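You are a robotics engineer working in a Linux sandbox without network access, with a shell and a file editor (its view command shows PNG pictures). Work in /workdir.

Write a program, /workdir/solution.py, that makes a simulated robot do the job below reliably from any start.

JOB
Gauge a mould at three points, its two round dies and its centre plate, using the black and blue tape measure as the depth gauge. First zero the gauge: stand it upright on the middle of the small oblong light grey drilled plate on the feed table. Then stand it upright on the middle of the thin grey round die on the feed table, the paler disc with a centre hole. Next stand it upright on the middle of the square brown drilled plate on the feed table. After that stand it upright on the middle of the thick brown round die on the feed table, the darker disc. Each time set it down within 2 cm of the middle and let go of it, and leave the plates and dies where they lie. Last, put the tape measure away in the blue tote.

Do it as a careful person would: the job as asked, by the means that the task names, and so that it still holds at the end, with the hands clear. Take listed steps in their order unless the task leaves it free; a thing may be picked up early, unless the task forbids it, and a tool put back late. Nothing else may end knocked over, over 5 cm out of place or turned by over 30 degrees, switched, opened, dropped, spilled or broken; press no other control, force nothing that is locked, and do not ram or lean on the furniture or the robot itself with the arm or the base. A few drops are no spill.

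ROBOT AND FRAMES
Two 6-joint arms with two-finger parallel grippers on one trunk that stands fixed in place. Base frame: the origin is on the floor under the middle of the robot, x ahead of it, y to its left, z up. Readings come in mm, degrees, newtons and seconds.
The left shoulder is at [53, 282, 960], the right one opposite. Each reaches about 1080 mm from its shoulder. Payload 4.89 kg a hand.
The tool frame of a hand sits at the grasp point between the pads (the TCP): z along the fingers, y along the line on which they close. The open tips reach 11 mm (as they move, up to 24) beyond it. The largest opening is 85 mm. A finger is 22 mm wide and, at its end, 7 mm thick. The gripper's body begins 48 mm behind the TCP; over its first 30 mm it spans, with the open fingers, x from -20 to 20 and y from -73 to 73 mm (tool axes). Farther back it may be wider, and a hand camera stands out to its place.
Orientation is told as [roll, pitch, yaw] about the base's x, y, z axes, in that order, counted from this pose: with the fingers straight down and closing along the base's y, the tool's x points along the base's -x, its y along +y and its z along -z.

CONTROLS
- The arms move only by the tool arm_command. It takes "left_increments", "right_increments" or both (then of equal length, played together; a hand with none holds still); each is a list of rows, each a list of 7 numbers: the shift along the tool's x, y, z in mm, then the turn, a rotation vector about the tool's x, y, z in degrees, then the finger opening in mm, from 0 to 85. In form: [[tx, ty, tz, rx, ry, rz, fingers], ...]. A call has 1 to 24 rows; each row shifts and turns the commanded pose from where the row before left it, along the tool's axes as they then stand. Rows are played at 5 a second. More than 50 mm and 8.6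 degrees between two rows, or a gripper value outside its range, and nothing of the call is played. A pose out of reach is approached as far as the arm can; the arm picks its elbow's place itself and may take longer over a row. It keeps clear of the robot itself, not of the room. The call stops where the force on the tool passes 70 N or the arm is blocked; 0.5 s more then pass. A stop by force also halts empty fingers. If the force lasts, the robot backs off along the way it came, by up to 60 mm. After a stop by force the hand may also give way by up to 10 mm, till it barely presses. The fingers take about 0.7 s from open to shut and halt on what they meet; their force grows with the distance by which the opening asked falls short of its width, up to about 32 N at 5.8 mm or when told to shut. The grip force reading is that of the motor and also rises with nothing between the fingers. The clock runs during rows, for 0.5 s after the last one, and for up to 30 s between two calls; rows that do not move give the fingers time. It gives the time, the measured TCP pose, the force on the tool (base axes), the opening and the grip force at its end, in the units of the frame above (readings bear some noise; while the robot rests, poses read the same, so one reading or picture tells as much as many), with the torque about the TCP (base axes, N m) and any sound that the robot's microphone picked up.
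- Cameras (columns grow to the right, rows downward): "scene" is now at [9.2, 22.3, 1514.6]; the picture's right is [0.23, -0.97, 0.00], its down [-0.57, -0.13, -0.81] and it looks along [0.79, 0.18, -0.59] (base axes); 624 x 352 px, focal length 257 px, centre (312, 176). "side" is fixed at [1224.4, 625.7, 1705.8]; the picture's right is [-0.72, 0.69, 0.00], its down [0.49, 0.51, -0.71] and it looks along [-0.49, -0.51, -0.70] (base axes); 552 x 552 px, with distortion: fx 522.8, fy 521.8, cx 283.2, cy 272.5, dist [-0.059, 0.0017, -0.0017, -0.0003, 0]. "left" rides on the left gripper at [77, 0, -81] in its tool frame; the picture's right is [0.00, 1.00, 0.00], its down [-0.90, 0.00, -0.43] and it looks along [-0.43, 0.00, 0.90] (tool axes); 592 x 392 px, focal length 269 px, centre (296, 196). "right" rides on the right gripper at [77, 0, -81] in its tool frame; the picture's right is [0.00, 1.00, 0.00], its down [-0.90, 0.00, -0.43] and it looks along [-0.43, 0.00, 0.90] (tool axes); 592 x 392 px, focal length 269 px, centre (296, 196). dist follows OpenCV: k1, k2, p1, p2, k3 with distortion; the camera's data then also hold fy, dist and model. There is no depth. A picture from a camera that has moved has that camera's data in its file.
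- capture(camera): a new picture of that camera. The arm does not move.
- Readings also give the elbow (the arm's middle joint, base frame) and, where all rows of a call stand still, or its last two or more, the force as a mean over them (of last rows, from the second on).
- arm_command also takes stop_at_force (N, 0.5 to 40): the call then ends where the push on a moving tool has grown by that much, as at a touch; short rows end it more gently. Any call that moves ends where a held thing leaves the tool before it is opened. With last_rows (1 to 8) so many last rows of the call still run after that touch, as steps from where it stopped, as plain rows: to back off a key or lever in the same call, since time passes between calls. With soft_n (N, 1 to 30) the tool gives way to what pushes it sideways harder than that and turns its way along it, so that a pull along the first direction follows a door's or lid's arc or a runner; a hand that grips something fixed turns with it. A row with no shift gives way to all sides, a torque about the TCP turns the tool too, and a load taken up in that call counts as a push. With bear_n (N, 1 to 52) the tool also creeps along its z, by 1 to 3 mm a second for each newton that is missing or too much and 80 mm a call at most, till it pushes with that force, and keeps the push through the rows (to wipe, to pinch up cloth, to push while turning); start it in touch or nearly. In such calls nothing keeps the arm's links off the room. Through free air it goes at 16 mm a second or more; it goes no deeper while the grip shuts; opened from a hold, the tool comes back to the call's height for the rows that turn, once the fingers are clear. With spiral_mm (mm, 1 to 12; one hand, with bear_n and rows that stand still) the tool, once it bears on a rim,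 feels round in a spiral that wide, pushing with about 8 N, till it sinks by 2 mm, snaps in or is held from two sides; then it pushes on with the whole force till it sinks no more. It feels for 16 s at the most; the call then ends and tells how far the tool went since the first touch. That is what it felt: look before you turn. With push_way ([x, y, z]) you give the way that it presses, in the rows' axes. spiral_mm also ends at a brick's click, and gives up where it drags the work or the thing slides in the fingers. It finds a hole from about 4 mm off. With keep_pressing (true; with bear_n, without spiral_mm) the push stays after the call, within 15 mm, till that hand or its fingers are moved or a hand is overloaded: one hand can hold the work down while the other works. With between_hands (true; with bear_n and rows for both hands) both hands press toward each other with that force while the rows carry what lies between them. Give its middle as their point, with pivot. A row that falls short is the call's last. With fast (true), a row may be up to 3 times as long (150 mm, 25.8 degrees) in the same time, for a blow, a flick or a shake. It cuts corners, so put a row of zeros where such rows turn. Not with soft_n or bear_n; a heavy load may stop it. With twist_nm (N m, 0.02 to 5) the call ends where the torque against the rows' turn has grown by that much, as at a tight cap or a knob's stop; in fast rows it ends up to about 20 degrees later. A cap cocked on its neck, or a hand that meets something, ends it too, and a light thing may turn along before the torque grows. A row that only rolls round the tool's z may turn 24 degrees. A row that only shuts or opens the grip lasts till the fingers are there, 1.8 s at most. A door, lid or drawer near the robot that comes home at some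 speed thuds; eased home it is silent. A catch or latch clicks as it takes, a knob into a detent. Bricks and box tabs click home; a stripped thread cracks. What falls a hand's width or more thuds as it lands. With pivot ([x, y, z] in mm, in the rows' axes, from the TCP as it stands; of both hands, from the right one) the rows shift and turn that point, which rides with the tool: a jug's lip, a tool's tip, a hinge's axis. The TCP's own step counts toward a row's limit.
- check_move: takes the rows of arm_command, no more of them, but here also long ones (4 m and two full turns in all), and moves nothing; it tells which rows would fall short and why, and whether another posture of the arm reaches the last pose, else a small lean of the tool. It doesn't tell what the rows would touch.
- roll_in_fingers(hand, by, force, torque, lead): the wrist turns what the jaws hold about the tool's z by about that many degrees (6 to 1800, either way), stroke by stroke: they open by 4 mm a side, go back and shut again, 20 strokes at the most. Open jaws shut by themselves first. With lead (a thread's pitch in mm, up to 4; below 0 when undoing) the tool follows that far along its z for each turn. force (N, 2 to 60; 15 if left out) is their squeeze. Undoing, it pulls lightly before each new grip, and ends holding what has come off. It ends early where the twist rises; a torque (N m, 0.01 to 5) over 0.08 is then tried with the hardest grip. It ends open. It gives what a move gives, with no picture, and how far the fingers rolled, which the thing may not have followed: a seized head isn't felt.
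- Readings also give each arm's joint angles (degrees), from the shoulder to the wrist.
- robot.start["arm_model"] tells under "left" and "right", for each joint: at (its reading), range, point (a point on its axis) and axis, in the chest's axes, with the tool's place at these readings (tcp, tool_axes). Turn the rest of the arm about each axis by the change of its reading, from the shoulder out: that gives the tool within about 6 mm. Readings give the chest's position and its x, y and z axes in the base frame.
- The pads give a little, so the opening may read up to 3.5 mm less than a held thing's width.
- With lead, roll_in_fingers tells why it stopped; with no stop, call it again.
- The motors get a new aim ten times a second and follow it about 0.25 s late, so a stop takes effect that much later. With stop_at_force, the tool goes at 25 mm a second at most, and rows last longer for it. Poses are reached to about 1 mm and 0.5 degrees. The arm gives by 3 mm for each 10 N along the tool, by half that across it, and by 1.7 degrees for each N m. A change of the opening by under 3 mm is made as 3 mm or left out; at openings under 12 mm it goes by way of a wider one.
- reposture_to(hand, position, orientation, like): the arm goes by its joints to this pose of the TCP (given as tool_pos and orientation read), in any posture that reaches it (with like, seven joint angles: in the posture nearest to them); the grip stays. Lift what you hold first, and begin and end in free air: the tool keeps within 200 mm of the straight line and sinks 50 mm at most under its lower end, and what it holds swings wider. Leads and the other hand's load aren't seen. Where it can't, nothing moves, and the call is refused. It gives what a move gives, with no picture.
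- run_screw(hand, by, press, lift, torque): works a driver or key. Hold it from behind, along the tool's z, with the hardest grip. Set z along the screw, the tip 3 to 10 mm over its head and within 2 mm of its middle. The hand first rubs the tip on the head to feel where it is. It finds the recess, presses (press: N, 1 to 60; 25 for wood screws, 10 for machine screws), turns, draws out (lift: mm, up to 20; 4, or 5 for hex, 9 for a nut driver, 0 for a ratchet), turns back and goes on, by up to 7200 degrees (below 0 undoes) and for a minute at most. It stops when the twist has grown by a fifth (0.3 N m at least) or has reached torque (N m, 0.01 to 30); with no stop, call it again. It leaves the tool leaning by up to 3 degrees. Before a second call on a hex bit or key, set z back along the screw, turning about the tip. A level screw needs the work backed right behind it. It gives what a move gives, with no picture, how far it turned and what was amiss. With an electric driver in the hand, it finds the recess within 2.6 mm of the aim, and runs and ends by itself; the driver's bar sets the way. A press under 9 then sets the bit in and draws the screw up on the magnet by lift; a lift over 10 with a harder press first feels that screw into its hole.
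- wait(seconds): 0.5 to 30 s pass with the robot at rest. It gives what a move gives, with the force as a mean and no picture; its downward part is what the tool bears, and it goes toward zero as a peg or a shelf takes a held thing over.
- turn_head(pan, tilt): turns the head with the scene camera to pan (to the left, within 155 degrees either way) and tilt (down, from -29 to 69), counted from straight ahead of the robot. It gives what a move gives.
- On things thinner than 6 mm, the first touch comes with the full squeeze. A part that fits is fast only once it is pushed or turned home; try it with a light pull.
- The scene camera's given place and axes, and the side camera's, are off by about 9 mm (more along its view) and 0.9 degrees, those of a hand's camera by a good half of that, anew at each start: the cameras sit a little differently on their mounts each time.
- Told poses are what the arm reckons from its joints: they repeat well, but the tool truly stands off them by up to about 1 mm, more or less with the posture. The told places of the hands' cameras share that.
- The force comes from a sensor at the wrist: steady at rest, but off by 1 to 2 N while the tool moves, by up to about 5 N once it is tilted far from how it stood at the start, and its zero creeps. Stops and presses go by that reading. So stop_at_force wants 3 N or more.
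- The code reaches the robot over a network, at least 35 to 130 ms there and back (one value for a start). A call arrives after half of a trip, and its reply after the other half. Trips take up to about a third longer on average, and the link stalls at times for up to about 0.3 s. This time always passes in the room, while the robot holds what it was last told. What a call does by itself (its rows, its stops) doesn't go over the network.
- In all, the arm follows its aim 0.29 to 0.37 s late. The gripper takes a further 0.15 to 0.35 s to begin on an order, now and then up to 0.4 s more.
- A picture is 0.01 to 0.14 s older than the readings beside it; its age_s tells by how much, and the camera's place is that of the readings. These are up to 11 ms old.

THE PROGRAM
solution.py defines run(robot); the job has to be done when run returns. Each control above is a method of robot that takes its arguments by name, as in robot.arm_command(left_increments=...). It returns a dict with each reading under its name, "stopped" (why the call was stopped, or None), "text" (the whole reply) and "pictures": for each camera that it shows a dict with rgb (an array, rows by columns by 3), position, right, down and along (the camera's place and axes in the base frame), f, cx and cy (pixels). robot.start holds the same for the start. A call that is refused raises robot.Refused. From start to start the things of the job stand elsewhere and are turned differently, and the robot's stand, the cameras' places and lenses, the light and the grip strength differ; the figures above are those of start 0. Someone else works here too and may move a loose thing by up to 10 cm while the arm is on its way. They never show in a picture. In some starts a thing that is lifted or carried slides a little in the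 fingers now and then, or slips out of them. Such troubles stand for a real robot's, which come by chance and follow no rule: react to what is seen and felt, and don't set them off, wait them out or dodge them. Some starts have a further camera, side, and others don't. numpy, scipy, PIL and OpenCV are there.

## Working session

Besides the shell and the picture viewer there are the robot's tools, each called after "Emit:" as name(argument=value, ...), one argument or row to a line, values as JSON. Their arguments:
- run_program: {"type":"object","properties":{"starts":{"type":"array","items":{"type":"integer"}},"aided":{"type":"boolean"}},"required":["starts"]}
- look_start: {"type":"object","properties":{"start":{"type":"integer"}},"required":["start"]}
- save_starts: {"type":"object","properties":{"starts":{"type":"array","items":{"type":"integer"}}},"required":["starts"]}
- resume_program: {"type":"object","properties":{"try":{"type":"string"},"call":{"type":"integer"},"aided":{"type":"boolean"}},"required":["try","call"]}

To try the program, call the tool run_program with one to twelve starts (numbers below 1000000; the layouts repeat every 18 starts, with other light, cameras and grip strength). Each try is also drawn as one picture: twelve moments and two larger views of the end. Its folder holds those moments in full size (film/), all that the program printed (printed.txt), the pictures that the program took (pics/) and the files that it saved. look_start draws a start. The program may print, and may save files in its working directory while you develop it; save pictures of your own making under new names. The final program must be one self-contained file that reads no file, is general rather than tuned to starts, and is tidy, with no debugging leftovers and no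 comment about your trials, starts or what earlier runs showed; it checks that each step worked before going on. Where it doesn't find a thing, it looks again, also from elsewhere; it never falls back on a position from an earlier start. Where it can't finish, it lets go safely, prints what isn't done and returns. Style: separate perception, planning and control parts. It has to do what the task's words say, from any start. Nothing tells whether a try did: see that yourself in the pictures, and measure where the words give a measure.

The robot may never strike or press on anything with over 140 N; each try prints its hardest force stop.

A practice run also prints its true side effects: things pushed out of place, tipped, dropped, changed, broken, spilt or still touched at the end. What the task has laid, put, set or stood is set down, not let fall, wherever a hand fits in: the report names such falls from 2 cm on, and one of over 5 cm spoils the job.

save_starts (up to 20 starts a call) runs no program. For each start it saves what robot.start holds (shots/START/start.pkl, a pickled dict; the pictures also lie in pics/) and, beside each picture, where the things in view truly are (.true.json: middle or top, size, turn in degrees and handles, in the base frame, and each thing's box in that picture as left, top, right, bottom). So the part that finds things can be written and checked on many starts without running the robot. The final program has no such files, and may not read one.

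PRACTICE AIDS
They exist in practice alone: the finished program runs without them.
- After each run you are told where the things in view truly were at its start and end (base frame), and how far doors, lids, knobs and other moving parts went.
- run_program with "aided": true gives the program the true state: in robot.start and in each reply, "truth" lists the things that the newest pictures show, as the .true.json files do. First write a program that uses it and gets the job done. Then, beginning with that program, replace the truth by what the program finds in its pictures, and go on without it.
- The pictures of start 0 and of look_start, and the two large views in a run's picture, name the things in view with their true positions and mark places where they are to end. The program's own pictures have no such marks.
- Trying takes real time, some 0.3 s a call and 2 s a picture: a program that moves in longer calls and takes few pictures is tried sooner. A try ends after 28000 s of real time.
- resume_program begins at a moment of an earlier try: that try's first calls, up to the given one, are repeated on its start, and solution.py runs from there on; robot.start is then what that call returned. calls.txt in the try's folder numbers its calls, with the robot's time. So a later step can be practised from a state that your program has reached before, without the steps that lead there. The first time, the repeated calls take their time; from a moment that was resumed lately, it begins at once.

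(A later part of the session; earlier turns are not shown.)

View /workdir/viz/sceneA.png

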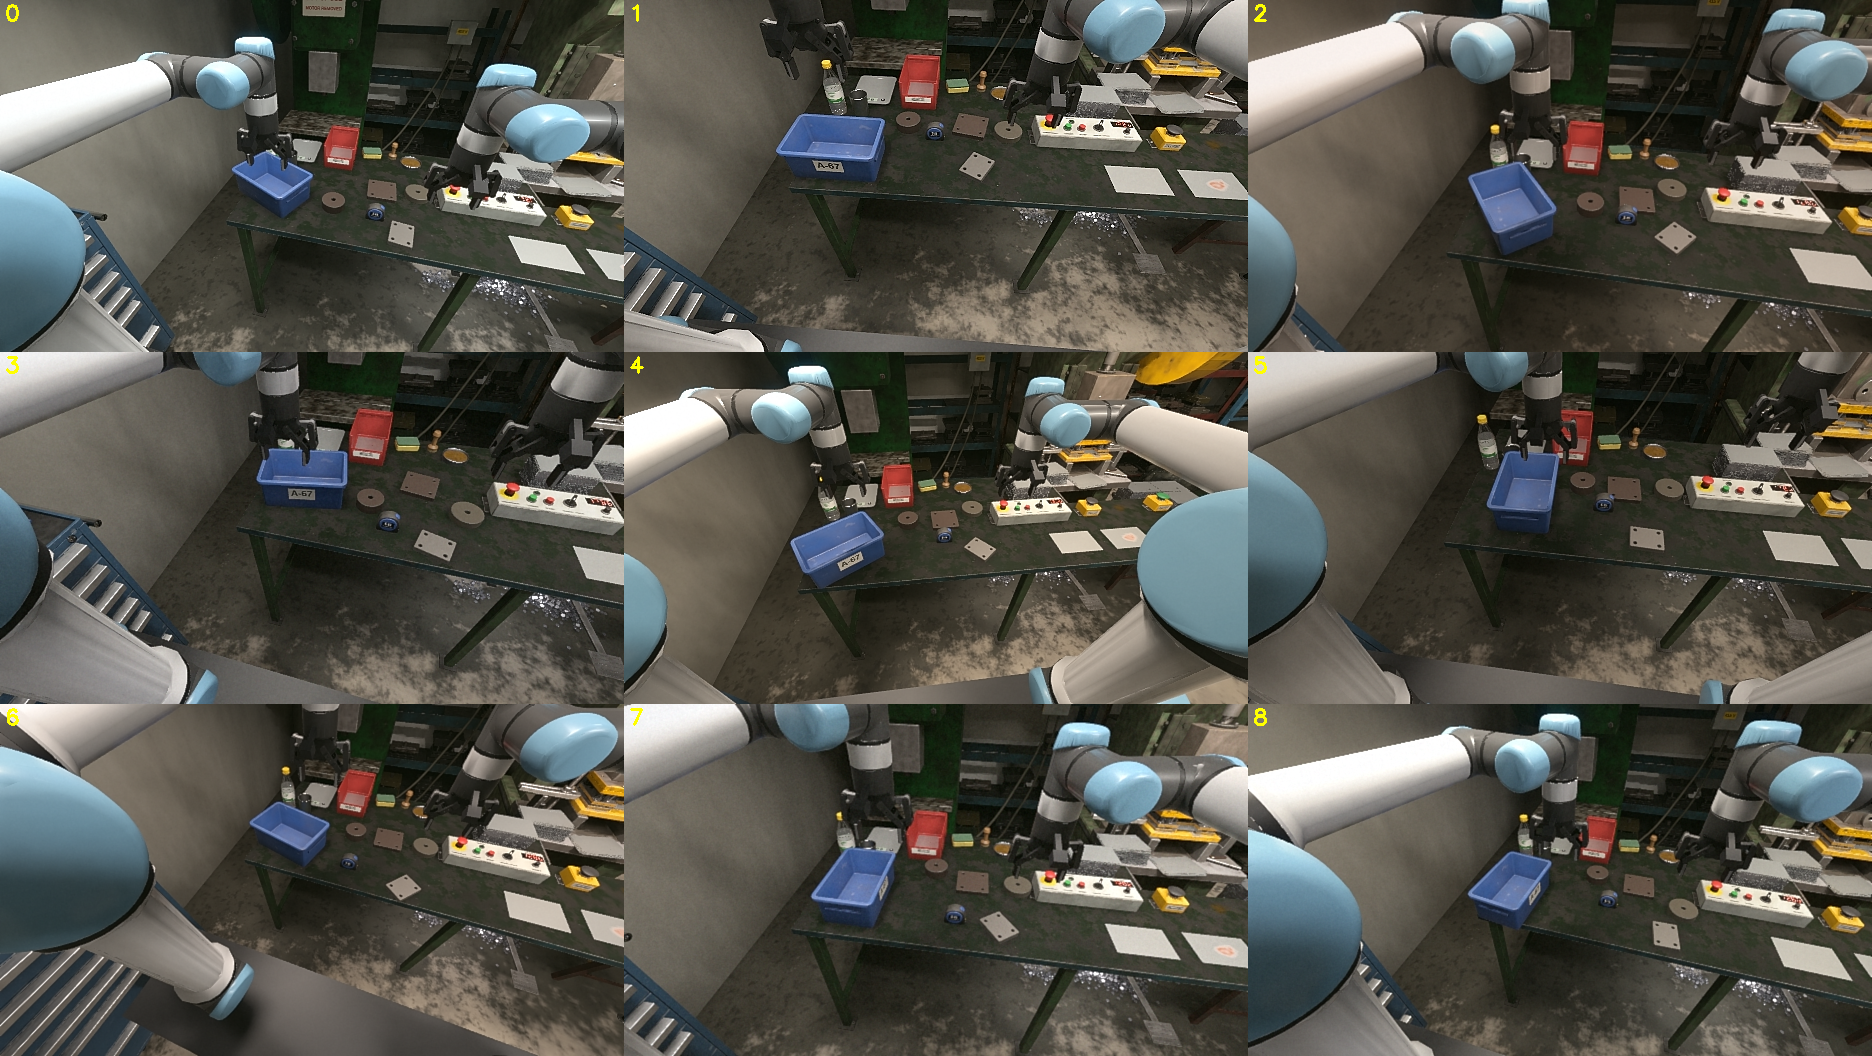

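View /workdir/viz/rightA.png

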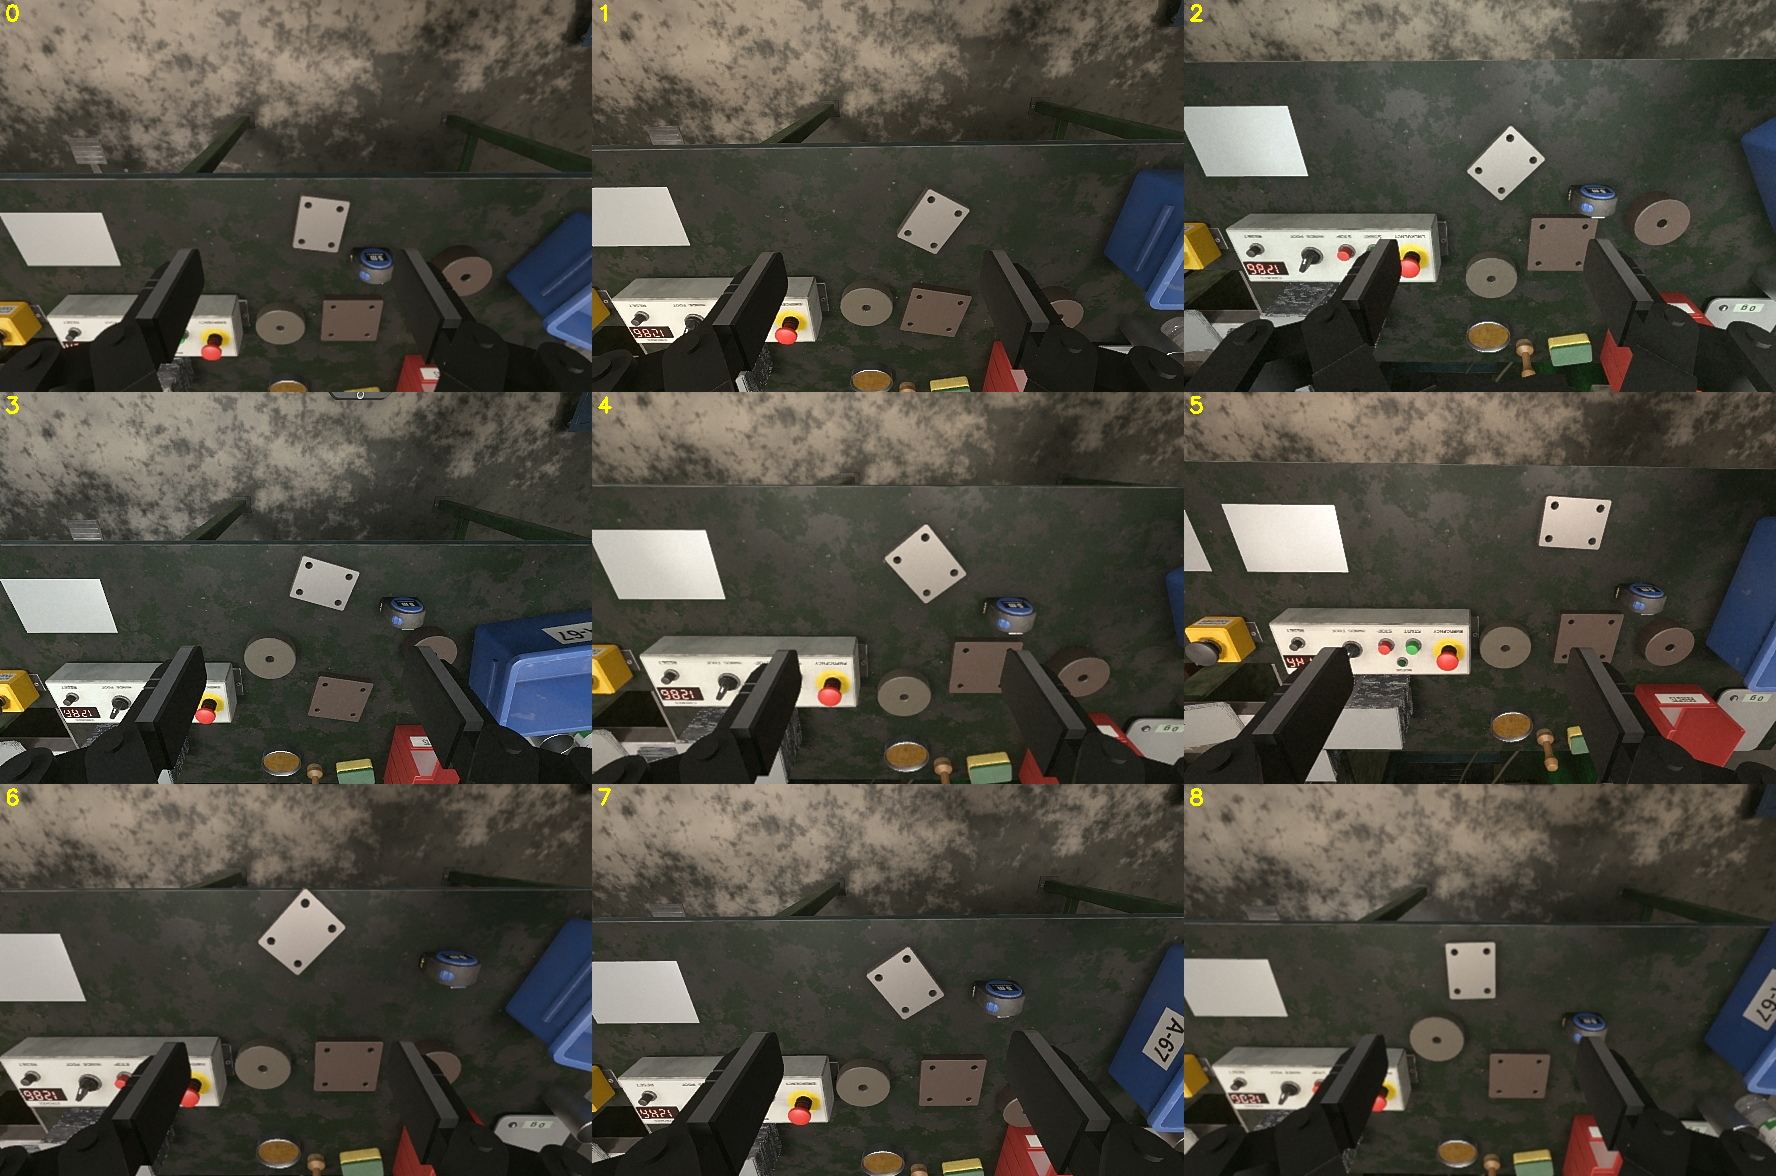

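View /workdir/viz/sideA.png

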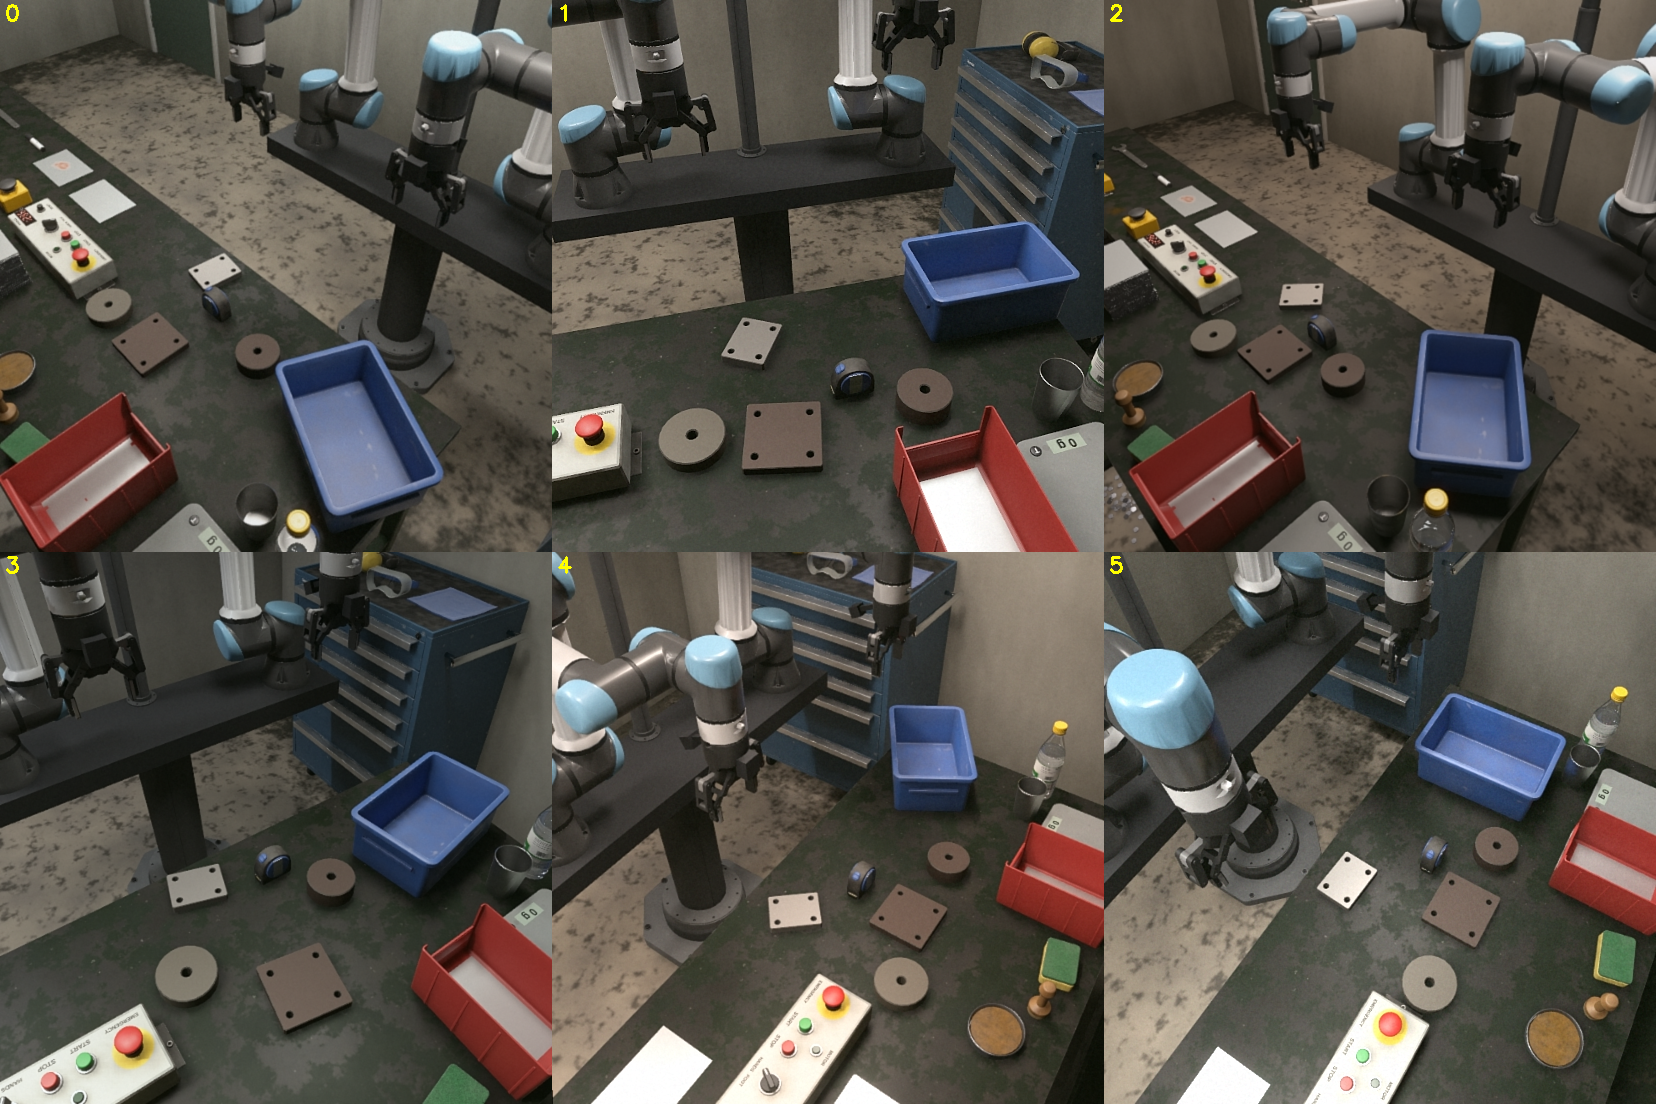

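```bash
cd /workdir; cat > kin.py <<'E'
import numpy as np
from scipy.spatial.transform import Rotation as Rot
UP=np.array([0,0,1.])
def hand_axes(heading,lean):
    h=np.array([np.cos(np.radians(heading)),np.sin(np.radians(heading)),0.])
    s,c=np.sin(np.radians(lean)),np.cos(np.radians(lean))
    z=s*h-c*UP; x=c*h+s*UP
    return np.column_stack([x,np.cross(z,x),z])
class Kin:
    def __init__(s,start,side):
        m=start['arm_model'][side]
        A=np.array(start['chest axes']).T; o=np.array(start['chest position'])
        k=[0,1,3,4,5,6]
        s.at=np.array(m['at'])[k]; s.range=np.array(m['range'])[k]
        s.pt=np.array(m['point'])[k]@A.T+o; s.ax=np.array(m['axis'])[k]@A.T
        s.ax/=np.linalg.norm(s.ax,axis=1)[:,None]
        s.tcp=A@np.array(m['tcp'])+o; s.R=A@np.array(m['tool_axes']).T
    def fk(s,q):
        R=np.eye(3);t=np.zeros(3);P=[];X=[]
        for p,a,d in zip(s.pt,s.ax,np.radians(q-s.at)):
            P.append(R@p+t);X.append(R@a)
            Q=Rot.from_rotvec(a*d).as_matrix()
            t=R@(p-Q@p)+t;R=R@Q
        return R@s.tcp+t,R@s.R,np.array(P),np.array(X)
if __name__=='__main__':
    import pickle
    for i in (0,5,13):
      st=pickle.load(open(f'shots/{i}/start.pkl','rb'))
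      for side in('left','right'):
        k=Kin(st,side)
        p,R,P,X=k.fk(np.array([0,0,90,90,90,0.]))
        print(side,p.round(1),R.round(3).tolist());print(np.c_[P.round(1),X.round(3)].tolist())
E
python3 kin.py
```

```text
left [ 552.1  285.8 1143.1] [[-1.0, 0.0, 0.0], [0.0, 1.0, -0.0], [-0.0, -0.0, -1.0]]
[[60.1, 419.9, 960.1, 0.0, 0.0, -1.0], [60.0, 281.9, 960.1, 0.0, 1.0, 0.0], [60.1, 412.9, 1385.1, 0.0, 1.0, 0.0], [452.0, 412.8, 1385.1, -0.0, -1.0, 0.0], [452.0, 285.7, 1385.1, 1.0, -0.0, 0.0], [552.0, 285.7, 1285.2, -0.0, 0.0, 1.0]]
right [ 551.9 -286.1 1143.1] [[-1.0, 0.0, 0.0], [0.0, 1.0, 0.0], [-0.0, 0.0, -1.0]]
[[59.9, -420.1, 960.1, 0.0, 0.0, 1.0], [60.0, -282.2, 960.1, 0.0, 1.0, 0.0], [59.9, -413.1, 1385.1, 0.0, 1.0, -0.0], [451.9, -413.2, 1385.1, -0.0, -1.0, 0.0], [451.9, -286.2, 1385.1, -1.0, 0.0, -0.0], [552.0, -286.2, 1285.1, 0.0, 0.0, -1.0]]
left [ 551.9  285.8 1142.9] [[-1.0, 0.0, -0.0], [0.0, 1.0, 0.0], [0.0, 0.0, -1.0]]
[[60.0, 420.0, 960.0, 0.0, 0.0, -1.0], [60.0, 282.0, 960.0, 0.0, 1.0, 0.0], [60.0, 413.0, 1385.0, 0.0, 1.0, 0.0], [452.0, 412.9, 1385.0, -0.0, -1.0, -0.0], [452.0, 285.9, 1385.0, 1.0, -0.0, -0.0], [551.9, 285.9, 1285.0, 0.0, -0.0, 1.0]]
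right [ 551.9 -286.2 1143. ] [[-1.0, 0.0, 0.0], [0.0, 1.0, -0.0], [-0.0, -0.0, -1.0]]
[[59.8, -420.0, 960.0, 0.0, 0.0, 1.0], [59.8, -282.0, 960.0, 0.0, 1.0, 0.0], [59.8, -413.0, 1385.0, 0.0, 1.0, 0.0], [451.8, -413.1, 1385.0, -0.0, -1.0, -0.0], [451.9, -286.1, 1385.0, -1.0, 0.0, -0.0], [551.8, -286.1, 1285.0, 0.0, -0.0, -1.0]]
left [ 552.   285.8 1143. ] [[-1.0, 0.0, -0.0], [0.0, 1.0, 0.0], [0.0, 0.0, -1.0]]
[[60.1, 419.9, 960.0, 0.0, 0.0, -1.0], [60.0, 281.9, 960.0, 0.0, 1.0, 0.0], [60.1, 412.9, 1385.0, 0.0, 1.0, -0.0], [452.0, 412.8, 1385.0, -0.0, -1.0, 0.0], [452.1, 285.8, 1385.0, 1.0, -0.0, 0.0], [552.0, 285.7, 1285.0, 0.0, -0.0, 1.0]]
right [ 551.9 -286.2 1143.1] [[-1.0, 0.0, 0.0], [0.0, 1.0, 0.0], [-0.0, 0.0, -1.0]]
[[59.9, -420.1, 960.0, 0.0, 0.0, 1.0], [60.0, -282.1, 960.0, 0.0, 1.0, 0.0], [59.9, -413.1, 1385.0, 0.0, 1.0, 0.0], [451.9, -413.2, 1385.1, -0.0, -1.0, 0.0], [451.9, -286.2, 1385.1, -1.0, 0.0, -0.0], [551.9, -286.2, 1285.1, 0.0, 0.0, -1.0]]
```

```bash
cd /workdir; cat > base.py <<'E'
import numpy as np, pickle
from scipy.spatial.transform import Rotation as Rot
UP=np.array([0,0,1.])
R0=np.diag([-1.,1,-1])
def hand_axes(heading,lean):
    h=np.array([np.cos(np.radians(heading)),np.sin(np.radians(heading)),0.])
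    s,c=np.sin(np.radians(lean)),np.cos(np.radians(lean))
    z=s*h-c*UP; x=c*h+s*UP
    return np.column_stack([x,np.cross(z,x),z])
class Hand:
    def __init__(s,robot,side):
        s.robot=robot;s.side=side;s.take(robot.start);s.opening=85;s.heading=180.;s.lean=0.;s.n=0
    def take(s,r):
        s.last=r
        s.p=np.array(r[s.side+'_tool_pos'])
        s.R=Rot.from_euler('xyz',r[s.side+'_orientation'],degrees=True).as_matrix()@R0
    def rows(s,poses):
        p,R=s.p,s.R;out=[]
        for q,Q in poses:
            out.append([*(R.T@(q-p)),*np.degrees(Rot.from_matrix(R.T@Q).as_rotvec()),s.opening])
            p,R=q,Q
        return [[float(v) for v in r] for r in out]
    def go(s,p,heading=None,lean=None,step=40,turn=7,**kw):
        p=np.array(p,float)
        heading=s.heading if heading is None else heading
        lean=s.lean if lean is None else lean
        n=int(max(1,np.ceil(np.linalg.norm(p-s.p)/step),np.ceil(np.hypot(heading-s.heading,lean-s.lean)/turn)))
        poses=[(s.p+(p-s.p)*t,hand_axes(s.heading+(heading-s.heading)*t,s.lean+(lean-s.lean)*t)) for t in np.arange(1,n+1)/n]
        for i in range(0,n,24):
            r=s.robot.arm_command(**{s.side+'_increments':s.rows(poses[i:i+24])},**kw);s.take(r)
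            if r['stopped']: print('STOPPED',r['stopped']);break
        s.heading,s.lean=heading,lean
        print(s.side,'go',p.round(1),heading,lean,'err',(s.p-p).round(1),np.degrees(Rot.from_matrix(s.R.T@hand_axes(heading,lean)).as_rotvec()).round(1),r[s.side+'_joint angles'],r[s.side+'_contact_force'],r[s.side+'_width'],r['time_s'])
        return r
    def grip(s,w,n=1):
        s.opening=w
        r=s.robot.arm_command(**{s.side+'_increments':[[0,0,0,0,0,0,w]]*n});s.take(r)
        print('grip',w,r[s.side+'_width'],r[s.side+'_grasp_force'],r[s.side+'_contact_force'],r['time_s'],r['stopped'])
        return r
    def snap(s,tag):
        r=s.robot.capture(camera=s.side)
        s.n+=1
        pickle.dump(dict(pic=r['pictures'][s.side],truth=r.get('truth'),p=s.p,R=s.R,tag=tag,width=s.last[s.side+'_width']),open(f'snap_{s.side}_{s.n:03d}_{tag}.pkl','wb'))
        return r
E
cat base.py > solution.py; cat >> solution.py <<'E'
def run(robot):
    print(robot.start['truth'])
    R=Hand(robot,'right');L=Hand(robot,'left')
    T={t['name']+str(int(t['size'][2])):t for t in robot.start['truth'] if 'size' in t}
    r=L.go([420,330,1220])
    print(r.keys(),r.get('pictures',{}).keys());print(r['text'])
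    R.go([660,-100,1200],30,25)
    r=R.snap('survey');print(r.keys());print(r['text'])
    c=np.array(T['tape measure67']['centre'])
    for heading,lean,d in [(30,25,150),(30,0,120),(60,0,120),(90,0,120),(90,25,120),(90,25,70),(90,0,70),(135,0,70),(180,0,70),(180,-20,70),(180,-20,120)]:
        z=hand_axes(heading,lean)
        look=z@np.array([-.43,0,.9])
        cam=c-look*(d+110)
        R.go(cam-z@np.array([77,0,-81.]),heading,lean)
        R.snap(f'tape_{heading}_{lean}_{d}')
    R.go(c+[0,0,120],90,20)
    R.go(c+[0,0,8],step=20)
    R.snap('open')
    r=R.grip(0);print(r['text'])
    R.snap('shut')
    R.go(c+[0,0,100],step=20)
    R.snap('held')
    r=robot.wait(seconds=1);print(r['text'])
    g=np.array(T['drilled plate18']['centre'])+[0,0,9+33.5+8]
    R.go(g+[0,0,70],40)
    R.snap('over')
    R.go(g+[0,0,15],40)
    R.snap('near')
    r=R.go(g-[0,0,10],step=3,stop_at_force=4);print(r['text'])
    R.snap('touch')
    R.grip(85)
    R.snap('released')
    R.go(R.p+[0,0,100])
    R.snap('after')
E
```

```text
(no output)
```

Emit:
run_program(
  starts=[0],
  aided=true,
)

```text
start 0: the program ran to its end; ended at 48 s after 43 calls; force stops 0; side effects: none; picture: runs/002_start0/film.png
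truly, at the start (base frame, mm): tape measure middle [771.0, -66.0, 813.0], turned -90.0 degrees; drilled plate middle [697.0, -165.0, 789.0], turned 82.0 degrees; round die middle [951.0, -242.0, 794.0], turned -102.0 degrees; drilled plate middle [940.0, -90.0, 789.0], turned -90.0 degrees; round die middle [797.0, 106.0, 800.0], turned 124.0 degrees; dispatch tote middle [812.0, 374.0, 840.0], turned 64.0 degrees
truly, at the end (base frame, mm): tape measure middle [697.0, -164.0, 831.0], turned -140.0 degrees; drilled plate middle [697.0, -165.0, 789.0], turned 82.0 degrees; round die middle [951.0, -242.0, 794.0], turned -102.0 degrees; drilled plate middle [940.0, -90.0, 789.0], turned -90.0 degrees; round die middle [797.0, 106.0, 800.0], turned 124.0 degrees; dispatch tote middle [812.0, 374.0, 840.0], turned 64.0 degrees; emergency stop knob middle [935.0, -370.0, 869.0], slid to 0.0 (shut 0.0, open 8.0); start button middle [920.0, -435.0, 852.0], slid to -0.0 (shut 0.0, open 5.0); stop button middle [920.0, -485.0, 852.0], slid to -0.0 (shut 0.0, open 5.0)
truly, parts that move: emergency stop knob slides from 0 (shut) to 8 (open) mm: 0 at the start, 0 to 0 on the way, 0 at the end; start button slides from 0 (shut) to 5 (open) mm: -0 at the start, -0 to -0 on the way, -0 at the end; stop button slides from 0 (shut) to 5 (open) mm: -0 at the start, -0 to -0 on the way, -0 at the end
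330.0, 1219.9]
left_orientation: [0.1, 0.1, -0.2]
left_contact_force: [-0.1, -0.1, -0.1]
left_mean force: [-0.38, -0.17, -0.04]
left_torque: [0.03, -0.03, 0.0]
left_width: 85.3
left_grasp_force: 0.1
left_joint angles: [-7.1, -18.3, 0.0, 93.7, 75.3, 90.1, -7.3]
left_elbow: [-71.1, 396.9, 1364.0]
right_tool_pos: [770.9, -65.8, 912.8]
right_orientation: [0.1, 19.9, -89.9]
right_contact_force: [0.4, 0.6, -4.0]
right_mean force: [0.39, 0.67, -3.85]
right_torque: [-0.04, 0.03, 0.04]
right_width: 32.0
right_grasp_force: 31.6
right_joint angles: [10.8, 41.9, 0.0, 69.4, 115.3, 70.4, 101.3]
right_elbow: [338.0, -359.8, 1276.0]
chest position: [0.1, -0.1, 960.1]
chest axes: [[1.0, 0.0, -0.0001], [0.0, 1.0, 0.0], [0.0001, 0.0, 1.0]]
head pan, tilt: [13.2, 36.1]
right go [ 697.  -165.   909.5] 40 20 err [ 0.6 -0.2  0.6] [-0.  -0.1  0. ] [6.6, 25.6, 0.0, 101.2, 143.8, 79.2, 148.3] [0.1, 0.9, -3.9] 32.0 40.4
right go [ 697.  -165.   854.5] 40 20 err [-1.   0.6 -0.2] [-0.   0.1  0.1] [6.7, 30.5, 0.0, 103.6, 150.9, 79.2, 148.2] [-0.5, 1.2, -3.5] 32.0 41.7
STOPPED stopped in row 8 (right hand): the force on the tool changed by as much as was asked; the commanded pose now lies on the row's line, as far along as the tool got
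right go [ 697.  -165.   829.5] 40 20 err [0.4 0.  9.7] [-0.   0.2  0.1] [6.7, 32.1, 0.0, 103.9, 152.7, 79.2, 148.2] [0.3, 0.7, -2.3] 32.0 44.0
time_s: 44.0
left_tool_pos: [419.6, 330.0, 1219.9]
left_orientation: [0.1, 0.1, -0.2]
left_contact_force: [-0.4, 0.0, 0.4]
left_torque: [0.0, -0.06, -0.01]
left_width: 85.3
left_grasp_force: 0.0
left_joint angles: [-7.1, -18.3, 0.0, 93.7, 75.3, 90.1, -7.3]
left_elbow: [-71.1, 396.9, 1364.0]
right_tool_pos: [697.4, -165.0, 839.2]
right_orientation: [0.0, 19.8, -139.9]
right_contact_force: [0.3, 0.7, -2.3]
right_torque: [-0.09, -0.05, -0.02]
right_width: 32.0
right_grasp_force: 32.3
right_joint angles: [6.7, 32.1, 0.0, 103.9, 152.7, 79.2, 148.2]
right_elbow: [284.2, -387.2, 1319.8]
right joints allow a turn about the tool's z of: [20.0, -320.0]
chest position: [0.0, -0.1, 960.1]
chest axes: [[1.0, 0.0, 0.0], [0.0, 1.0, 0.0], [0.0, 0.0, 1.0]]
head pan, tilt: [13.2, 36.1]
stopped in row 8 (right hand): the force on the tool changed by as much as was asked; the commanded pose now lies on the row's line, as far along as the tool got
grip 85 85.3 0.0 [0.2, 0.6, -0.2] 45.7 None
right go [ 697.6 -164.9  939.4] 40 20 err [-0.8 -0.3 -0.8] [-0.   0.1  0.1] [6.7, 23.3, 0.0, 99.5, 139.7, 79.2, 148.2] [0.0, 0.0, -0.7] 85.3 47.2
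```

```bash
cd /workdir; ls runs/002_start0 runs/002_start0/pics | tr '\n' ' '; cat runs/002_start0/calls.txt | cut -c1-150 | head -8; grep -v -E '^(left|right)_|^chest|^head' runs/002_start0/printed.txt | cut -c1-260 | head -40
python3 - <<'E'
import pickle,glob,cv2,numpy as np
fs=sorted(glob.glob('runs/002_start0/snap_*.pkl'))
ims=[]
for f in fs:
    d=pickle.load(open(f,'rb'));im=d['pic']['rgb'][:,:,::-1].copy()
    cv2.putText(im,d['tag'],(5,20),0,0.7,(0,255,255),2);ims.append(im)
while len(ims)%3: ims.append(ims[0]*0)
g=lambda ims:np.vstack([np.hstack(ims[i:i+3]) for i in range(0,len(ims),3)])
cv2.imwrite('viz/a.png',g(ims[:12]));cv2.imwrite('viz/b.png',g(ims[12:]))
E
```

```text
runs/002_start0: calls.txt film film.png pics printed.txt snap_right_001_survey.pkl snap_right_002_tape_30_25_150.pkl snap_right_003_tape_30_0_120.pkl snap_right_004_tape_60_0_120.pkl snap_right_005_tape_90_0_120.pkl snap_right_006_tape_90_25_120.pkl snap_right_007_tape_90_25_70.pkl snap_right_008_tape_90_0_70.pkl snap_right_009_tape_135_0_70.pkl snap_right_010_tape_180_0_70.pkl snap_right_011_tape_180_-20_70.pkl snap_right_012_tape_180_-20_120.pkl snap_right_013_open.pkl snap_right_014_shut.pkl snap_right_015_held.pkl snap_right_016_over.pkl snap_right_017_near.pkl snap_right_018_touch.pkl snap_right_019_released.pkl snap_right_020_after.pkl solution.py  runs/002_start0/pics: 000_left.json 000_left.png 000_right.json 000_right.png 000_scene.json 000_scene.png 000_side.json 000_side.png 004_right.json 004_right.png 006_right.json 006_right.png 008_right.json 008_right.png 011_right.json 011_right.png 013_right.json 013_right.png 015_right.json 015_right.png 017_right.json 017_right.png 020_right.json 020_right.png 022_right.json 022_right.png 025_right.json 025_right.png 027_right.json 027_right.png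 029_right.json 029_right.png 033_right.json 033_right.png 035_right.json 035_right.png 038_right.json 038_right.png 041_right.json 041_right.png 044_right.json 044_right.png 046_right.json 046_right.png 048_right.json 048_right.png 051_right.json 051_right.png 1 1.6 s arm_command
2 6.7 s arm_command
3 6.8 s capture
4 9.0 s arm_command
5 9.1 s capture
6 10.7 s arm_command
7 10.8 s capture
8 12.6 s arm_command
[{'name': 'tape measure', 'centre': [771.0, -66.0, 813.0], 'size': [72.0, 32.0, 67.0], 'yaw': -90.0, 'tilt': 1, 'foot_top_z': [780.0, 847.0]}, {'name': 'drilled plate', 'centre': [697.0, -165.0, 789.0], 'size': [84.0, 108.0, 18.0], 'yaw': 82.0, 'tilt': 0, 'foo
left go [ 420.  330. 1220.] 180.0 0.0 err [-0.6  0.3 -0.5] [-0.1  0.1 -0.2] [-7.2, -18.4, 0.0, 93.9, 75.6, 89.9, -7.4] [-0.1, 0.1, -0.5] 85.3 1.6
dict_keys(['stopped', 'text', 'time_s', 'left_tool_pos', 'left_orientation', 'left_contact_force', 'left_torque', 'left_width', 'left_grasp_force', 'left_joint angles', 'left_elbow', 'right_tool_pos', 'right_orientation', 'right_contact_force', 'right_torque',
time_s: 1.6
left joints allow a turn about the tool's z of: [160.0, -180.0]
right go [ 660. -100. 1200.] 30 25 err [-0.5  0.  -0.1] [-0.2 -0.2  0. ] [14.2, 10.5, 0.0, 79.5, 114.3, 83.2, 165.7] [-1.0, 0.3, -0.6] 85.3 6.7
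dict_keys(['stopped', 'text', 'taken', 'truth', 'pictures'])
taken
right go [742.3 -82.6 966.4] 30 25 err [-0.  -1.3 -0.3] [0.1 0.4 0.3] [14.0, 29.4, 0.0, 88.6, 141.8, 83.5, 165.1] [-1.4, 0.4, -1.2] 85.3 9.0
right go [790. -55. 939.] 30 0 err [ 0.3 -0.5  0.2] [-0.1 -0.3 -0.4] [17.0, 48.2, 0.0, 51.0, 99.5, 89.8, 167.4] [-0.2, -0.6, -0.2] 85.3 10.7
right go [782. -47. 939.] 60 0 err [-0.2 -0.1  0.1] [-0.1  0.1  0.1] [17.8, 47.9, 0.0, 51.5, 99.2, 90.0, 137.7] [0.4, -0.5, 0.2] 85.3 12.6
right go [771.  -44.1 939. ] 90 0 err [0.3 0.  0. ] [0.  0.1 0.2] [18.3, 46.4, 0.0, 54.1, 100.5, 90.1, 108.1] [0.5, -0.3, -0.1] 85.3 14.5
right go [771.  -99.4 936.5] 90 25 err [-0.6 -0.2 -0.3] [ 0.4 -0.1 -0.2] [6.7, 38.5, 0.0, 72.9, 114.9, 65.2, 97.7] [0.4, 1.3, -0.7] 85.3 16.2
right go [771.  -99.9 886.6] 90 25 err [-0.3  0.9  0.2] [-0.4  0.1  0.2] [6.7, 41.7, 0.0, 74.9, 119.4, 65.2, 97.1] [0.0, 0.7, 0.2] 85.3 17.5
right go [771.  -65.6 894. ] 90 0 err [ 0.9 -0.4 -0.2] [ 0.3 -0.1 -0.2] [16.7, 46.5, 0.0, 60.9, 107.7, 90.0, 106.9] [0.6, -0.6, -0.1] 85.3 19.2
right go [770.7 -65.7 894. ] 135 0 err [-0.4 -0.6  0.2] [-0.1  0.1 -0.2] [16.8, 46.4, 0.0, 60.8, 107.3, 90.1, 62.0] [0.1, -0.4, -0.9] 85.3 21.5
right go [770.6 -66.  894. ] 180 0 err [-0.3  0.2 -0.2] [ 0.1 -0.2  0.3] [16.7, 46.5, 0.0, 60.7, 107.1, 89.8, 16.5] [0.5, -0.1, -0.5] 85.3 23.8
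right go [742.9 -66.  889. ] 180 -20 err [-0.3  0.3  0.1] [ 0.2  0.1 -0.3] [19.4, 37.6, 0.0, 85.3, 142.0, 96.4, 18.6] [-0.2, 0.1, -0.9] 85.3 25.3
right go [707.3 -66.  923.9] 180 -20 err [ 0.7  0.  -0.5] [-0.2 -0.1  0. ] [20.5, 31.7, 0.0, 89.3, 139.7, 97.0, 19.4] [-0.2, 0.2, -0.5] 85.3 26.6
right go [771. -66. 933.] 90 20 err [-0.6  0.3  0.8] [-0.  0.  0.] [10.8, 40.8, 0.0, 68.1, 112.8, 70.4, 101.4] [-0.2, 0.5, -1.2] 85.3 30.5
right go [771. -66. 821.] 90 20 err [ 0.5 -0.3  0.3] [ 0.1 -0.   0.1] [10.7, 47.8, 0.0, 73.6, 125.2, 70.4, 101.3] [0.2, 0.9, -0.8] 85.3 32.4
grip 0 32.0 32.0 [0.7, 1.2, -0.7] 34.3 None
time_s: 34.3
right joints allow a turn about the tool's z of: [70.0, -270.0]
right go [771. -66. 913.] 90 20 err [-0.2  0.1 -0.4] [-0.   0.1  0.1] [10.8, 42.0, 0.0, 69.4, 115.2, 70.4, 101.3] [0.4, 0.8, -4.0] 32.0 36.2
time_s: 38.0
right go [ 697.  -165.   909.5] 40 20 err [ 0.6 -0.2  0.6] [-0.  -0.1  0. ] [6.6, 25.6, 0.0, 101.2, 143.8, 79.2, 148.3] [0.1, 0.9, -3.9] 32.0 40.4
right go [ 697.  -165.   854.5] 40 20 err [-1.   0.6 -0.2] [-0.   0.1  0.1] [6.7, 30.5, 0.0, 103.6, 150.9, 79.2, 148.2] [-0.5, 1.2, -3.5] 32.0 41.7
STOPPED stopped in row 8 (right hand): the force on the tool changed by as much as was asked; the commanded pose now lies on the row's line, as far along as the tool got
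right go [ 697.  -165.   829.5] 40 20 err [0.4 0.  9.7] [-0.   0.2  0.1] [6.7, 32.1, 0.0, 103.9, 152.7, 79.2, 148.2] [0.3, 0.7, -2.3] 32.0 44.0
time_s: 44.0
right joints allow a turn about the tool's z of: [20.0, -320.0]
stopped in row 8 (right hand): the force on the tool changed by as much as was asked; the commanded pose now lies on the row's line, as far along as the tool got
grip 85 85.3 0.0 [0.2, 0.6, -0.2] 45.7 None
right go [ 697.6 -164.9  939.4] 40 20 err [-0.8 -0.3 -0.8] [-0.   0.1  0.1] [6.7, 23.3, 0.0, 99.5, 139.7, 79.2, 148.2] [0.0, 0.0, -0.7] 85.3 47.2
```

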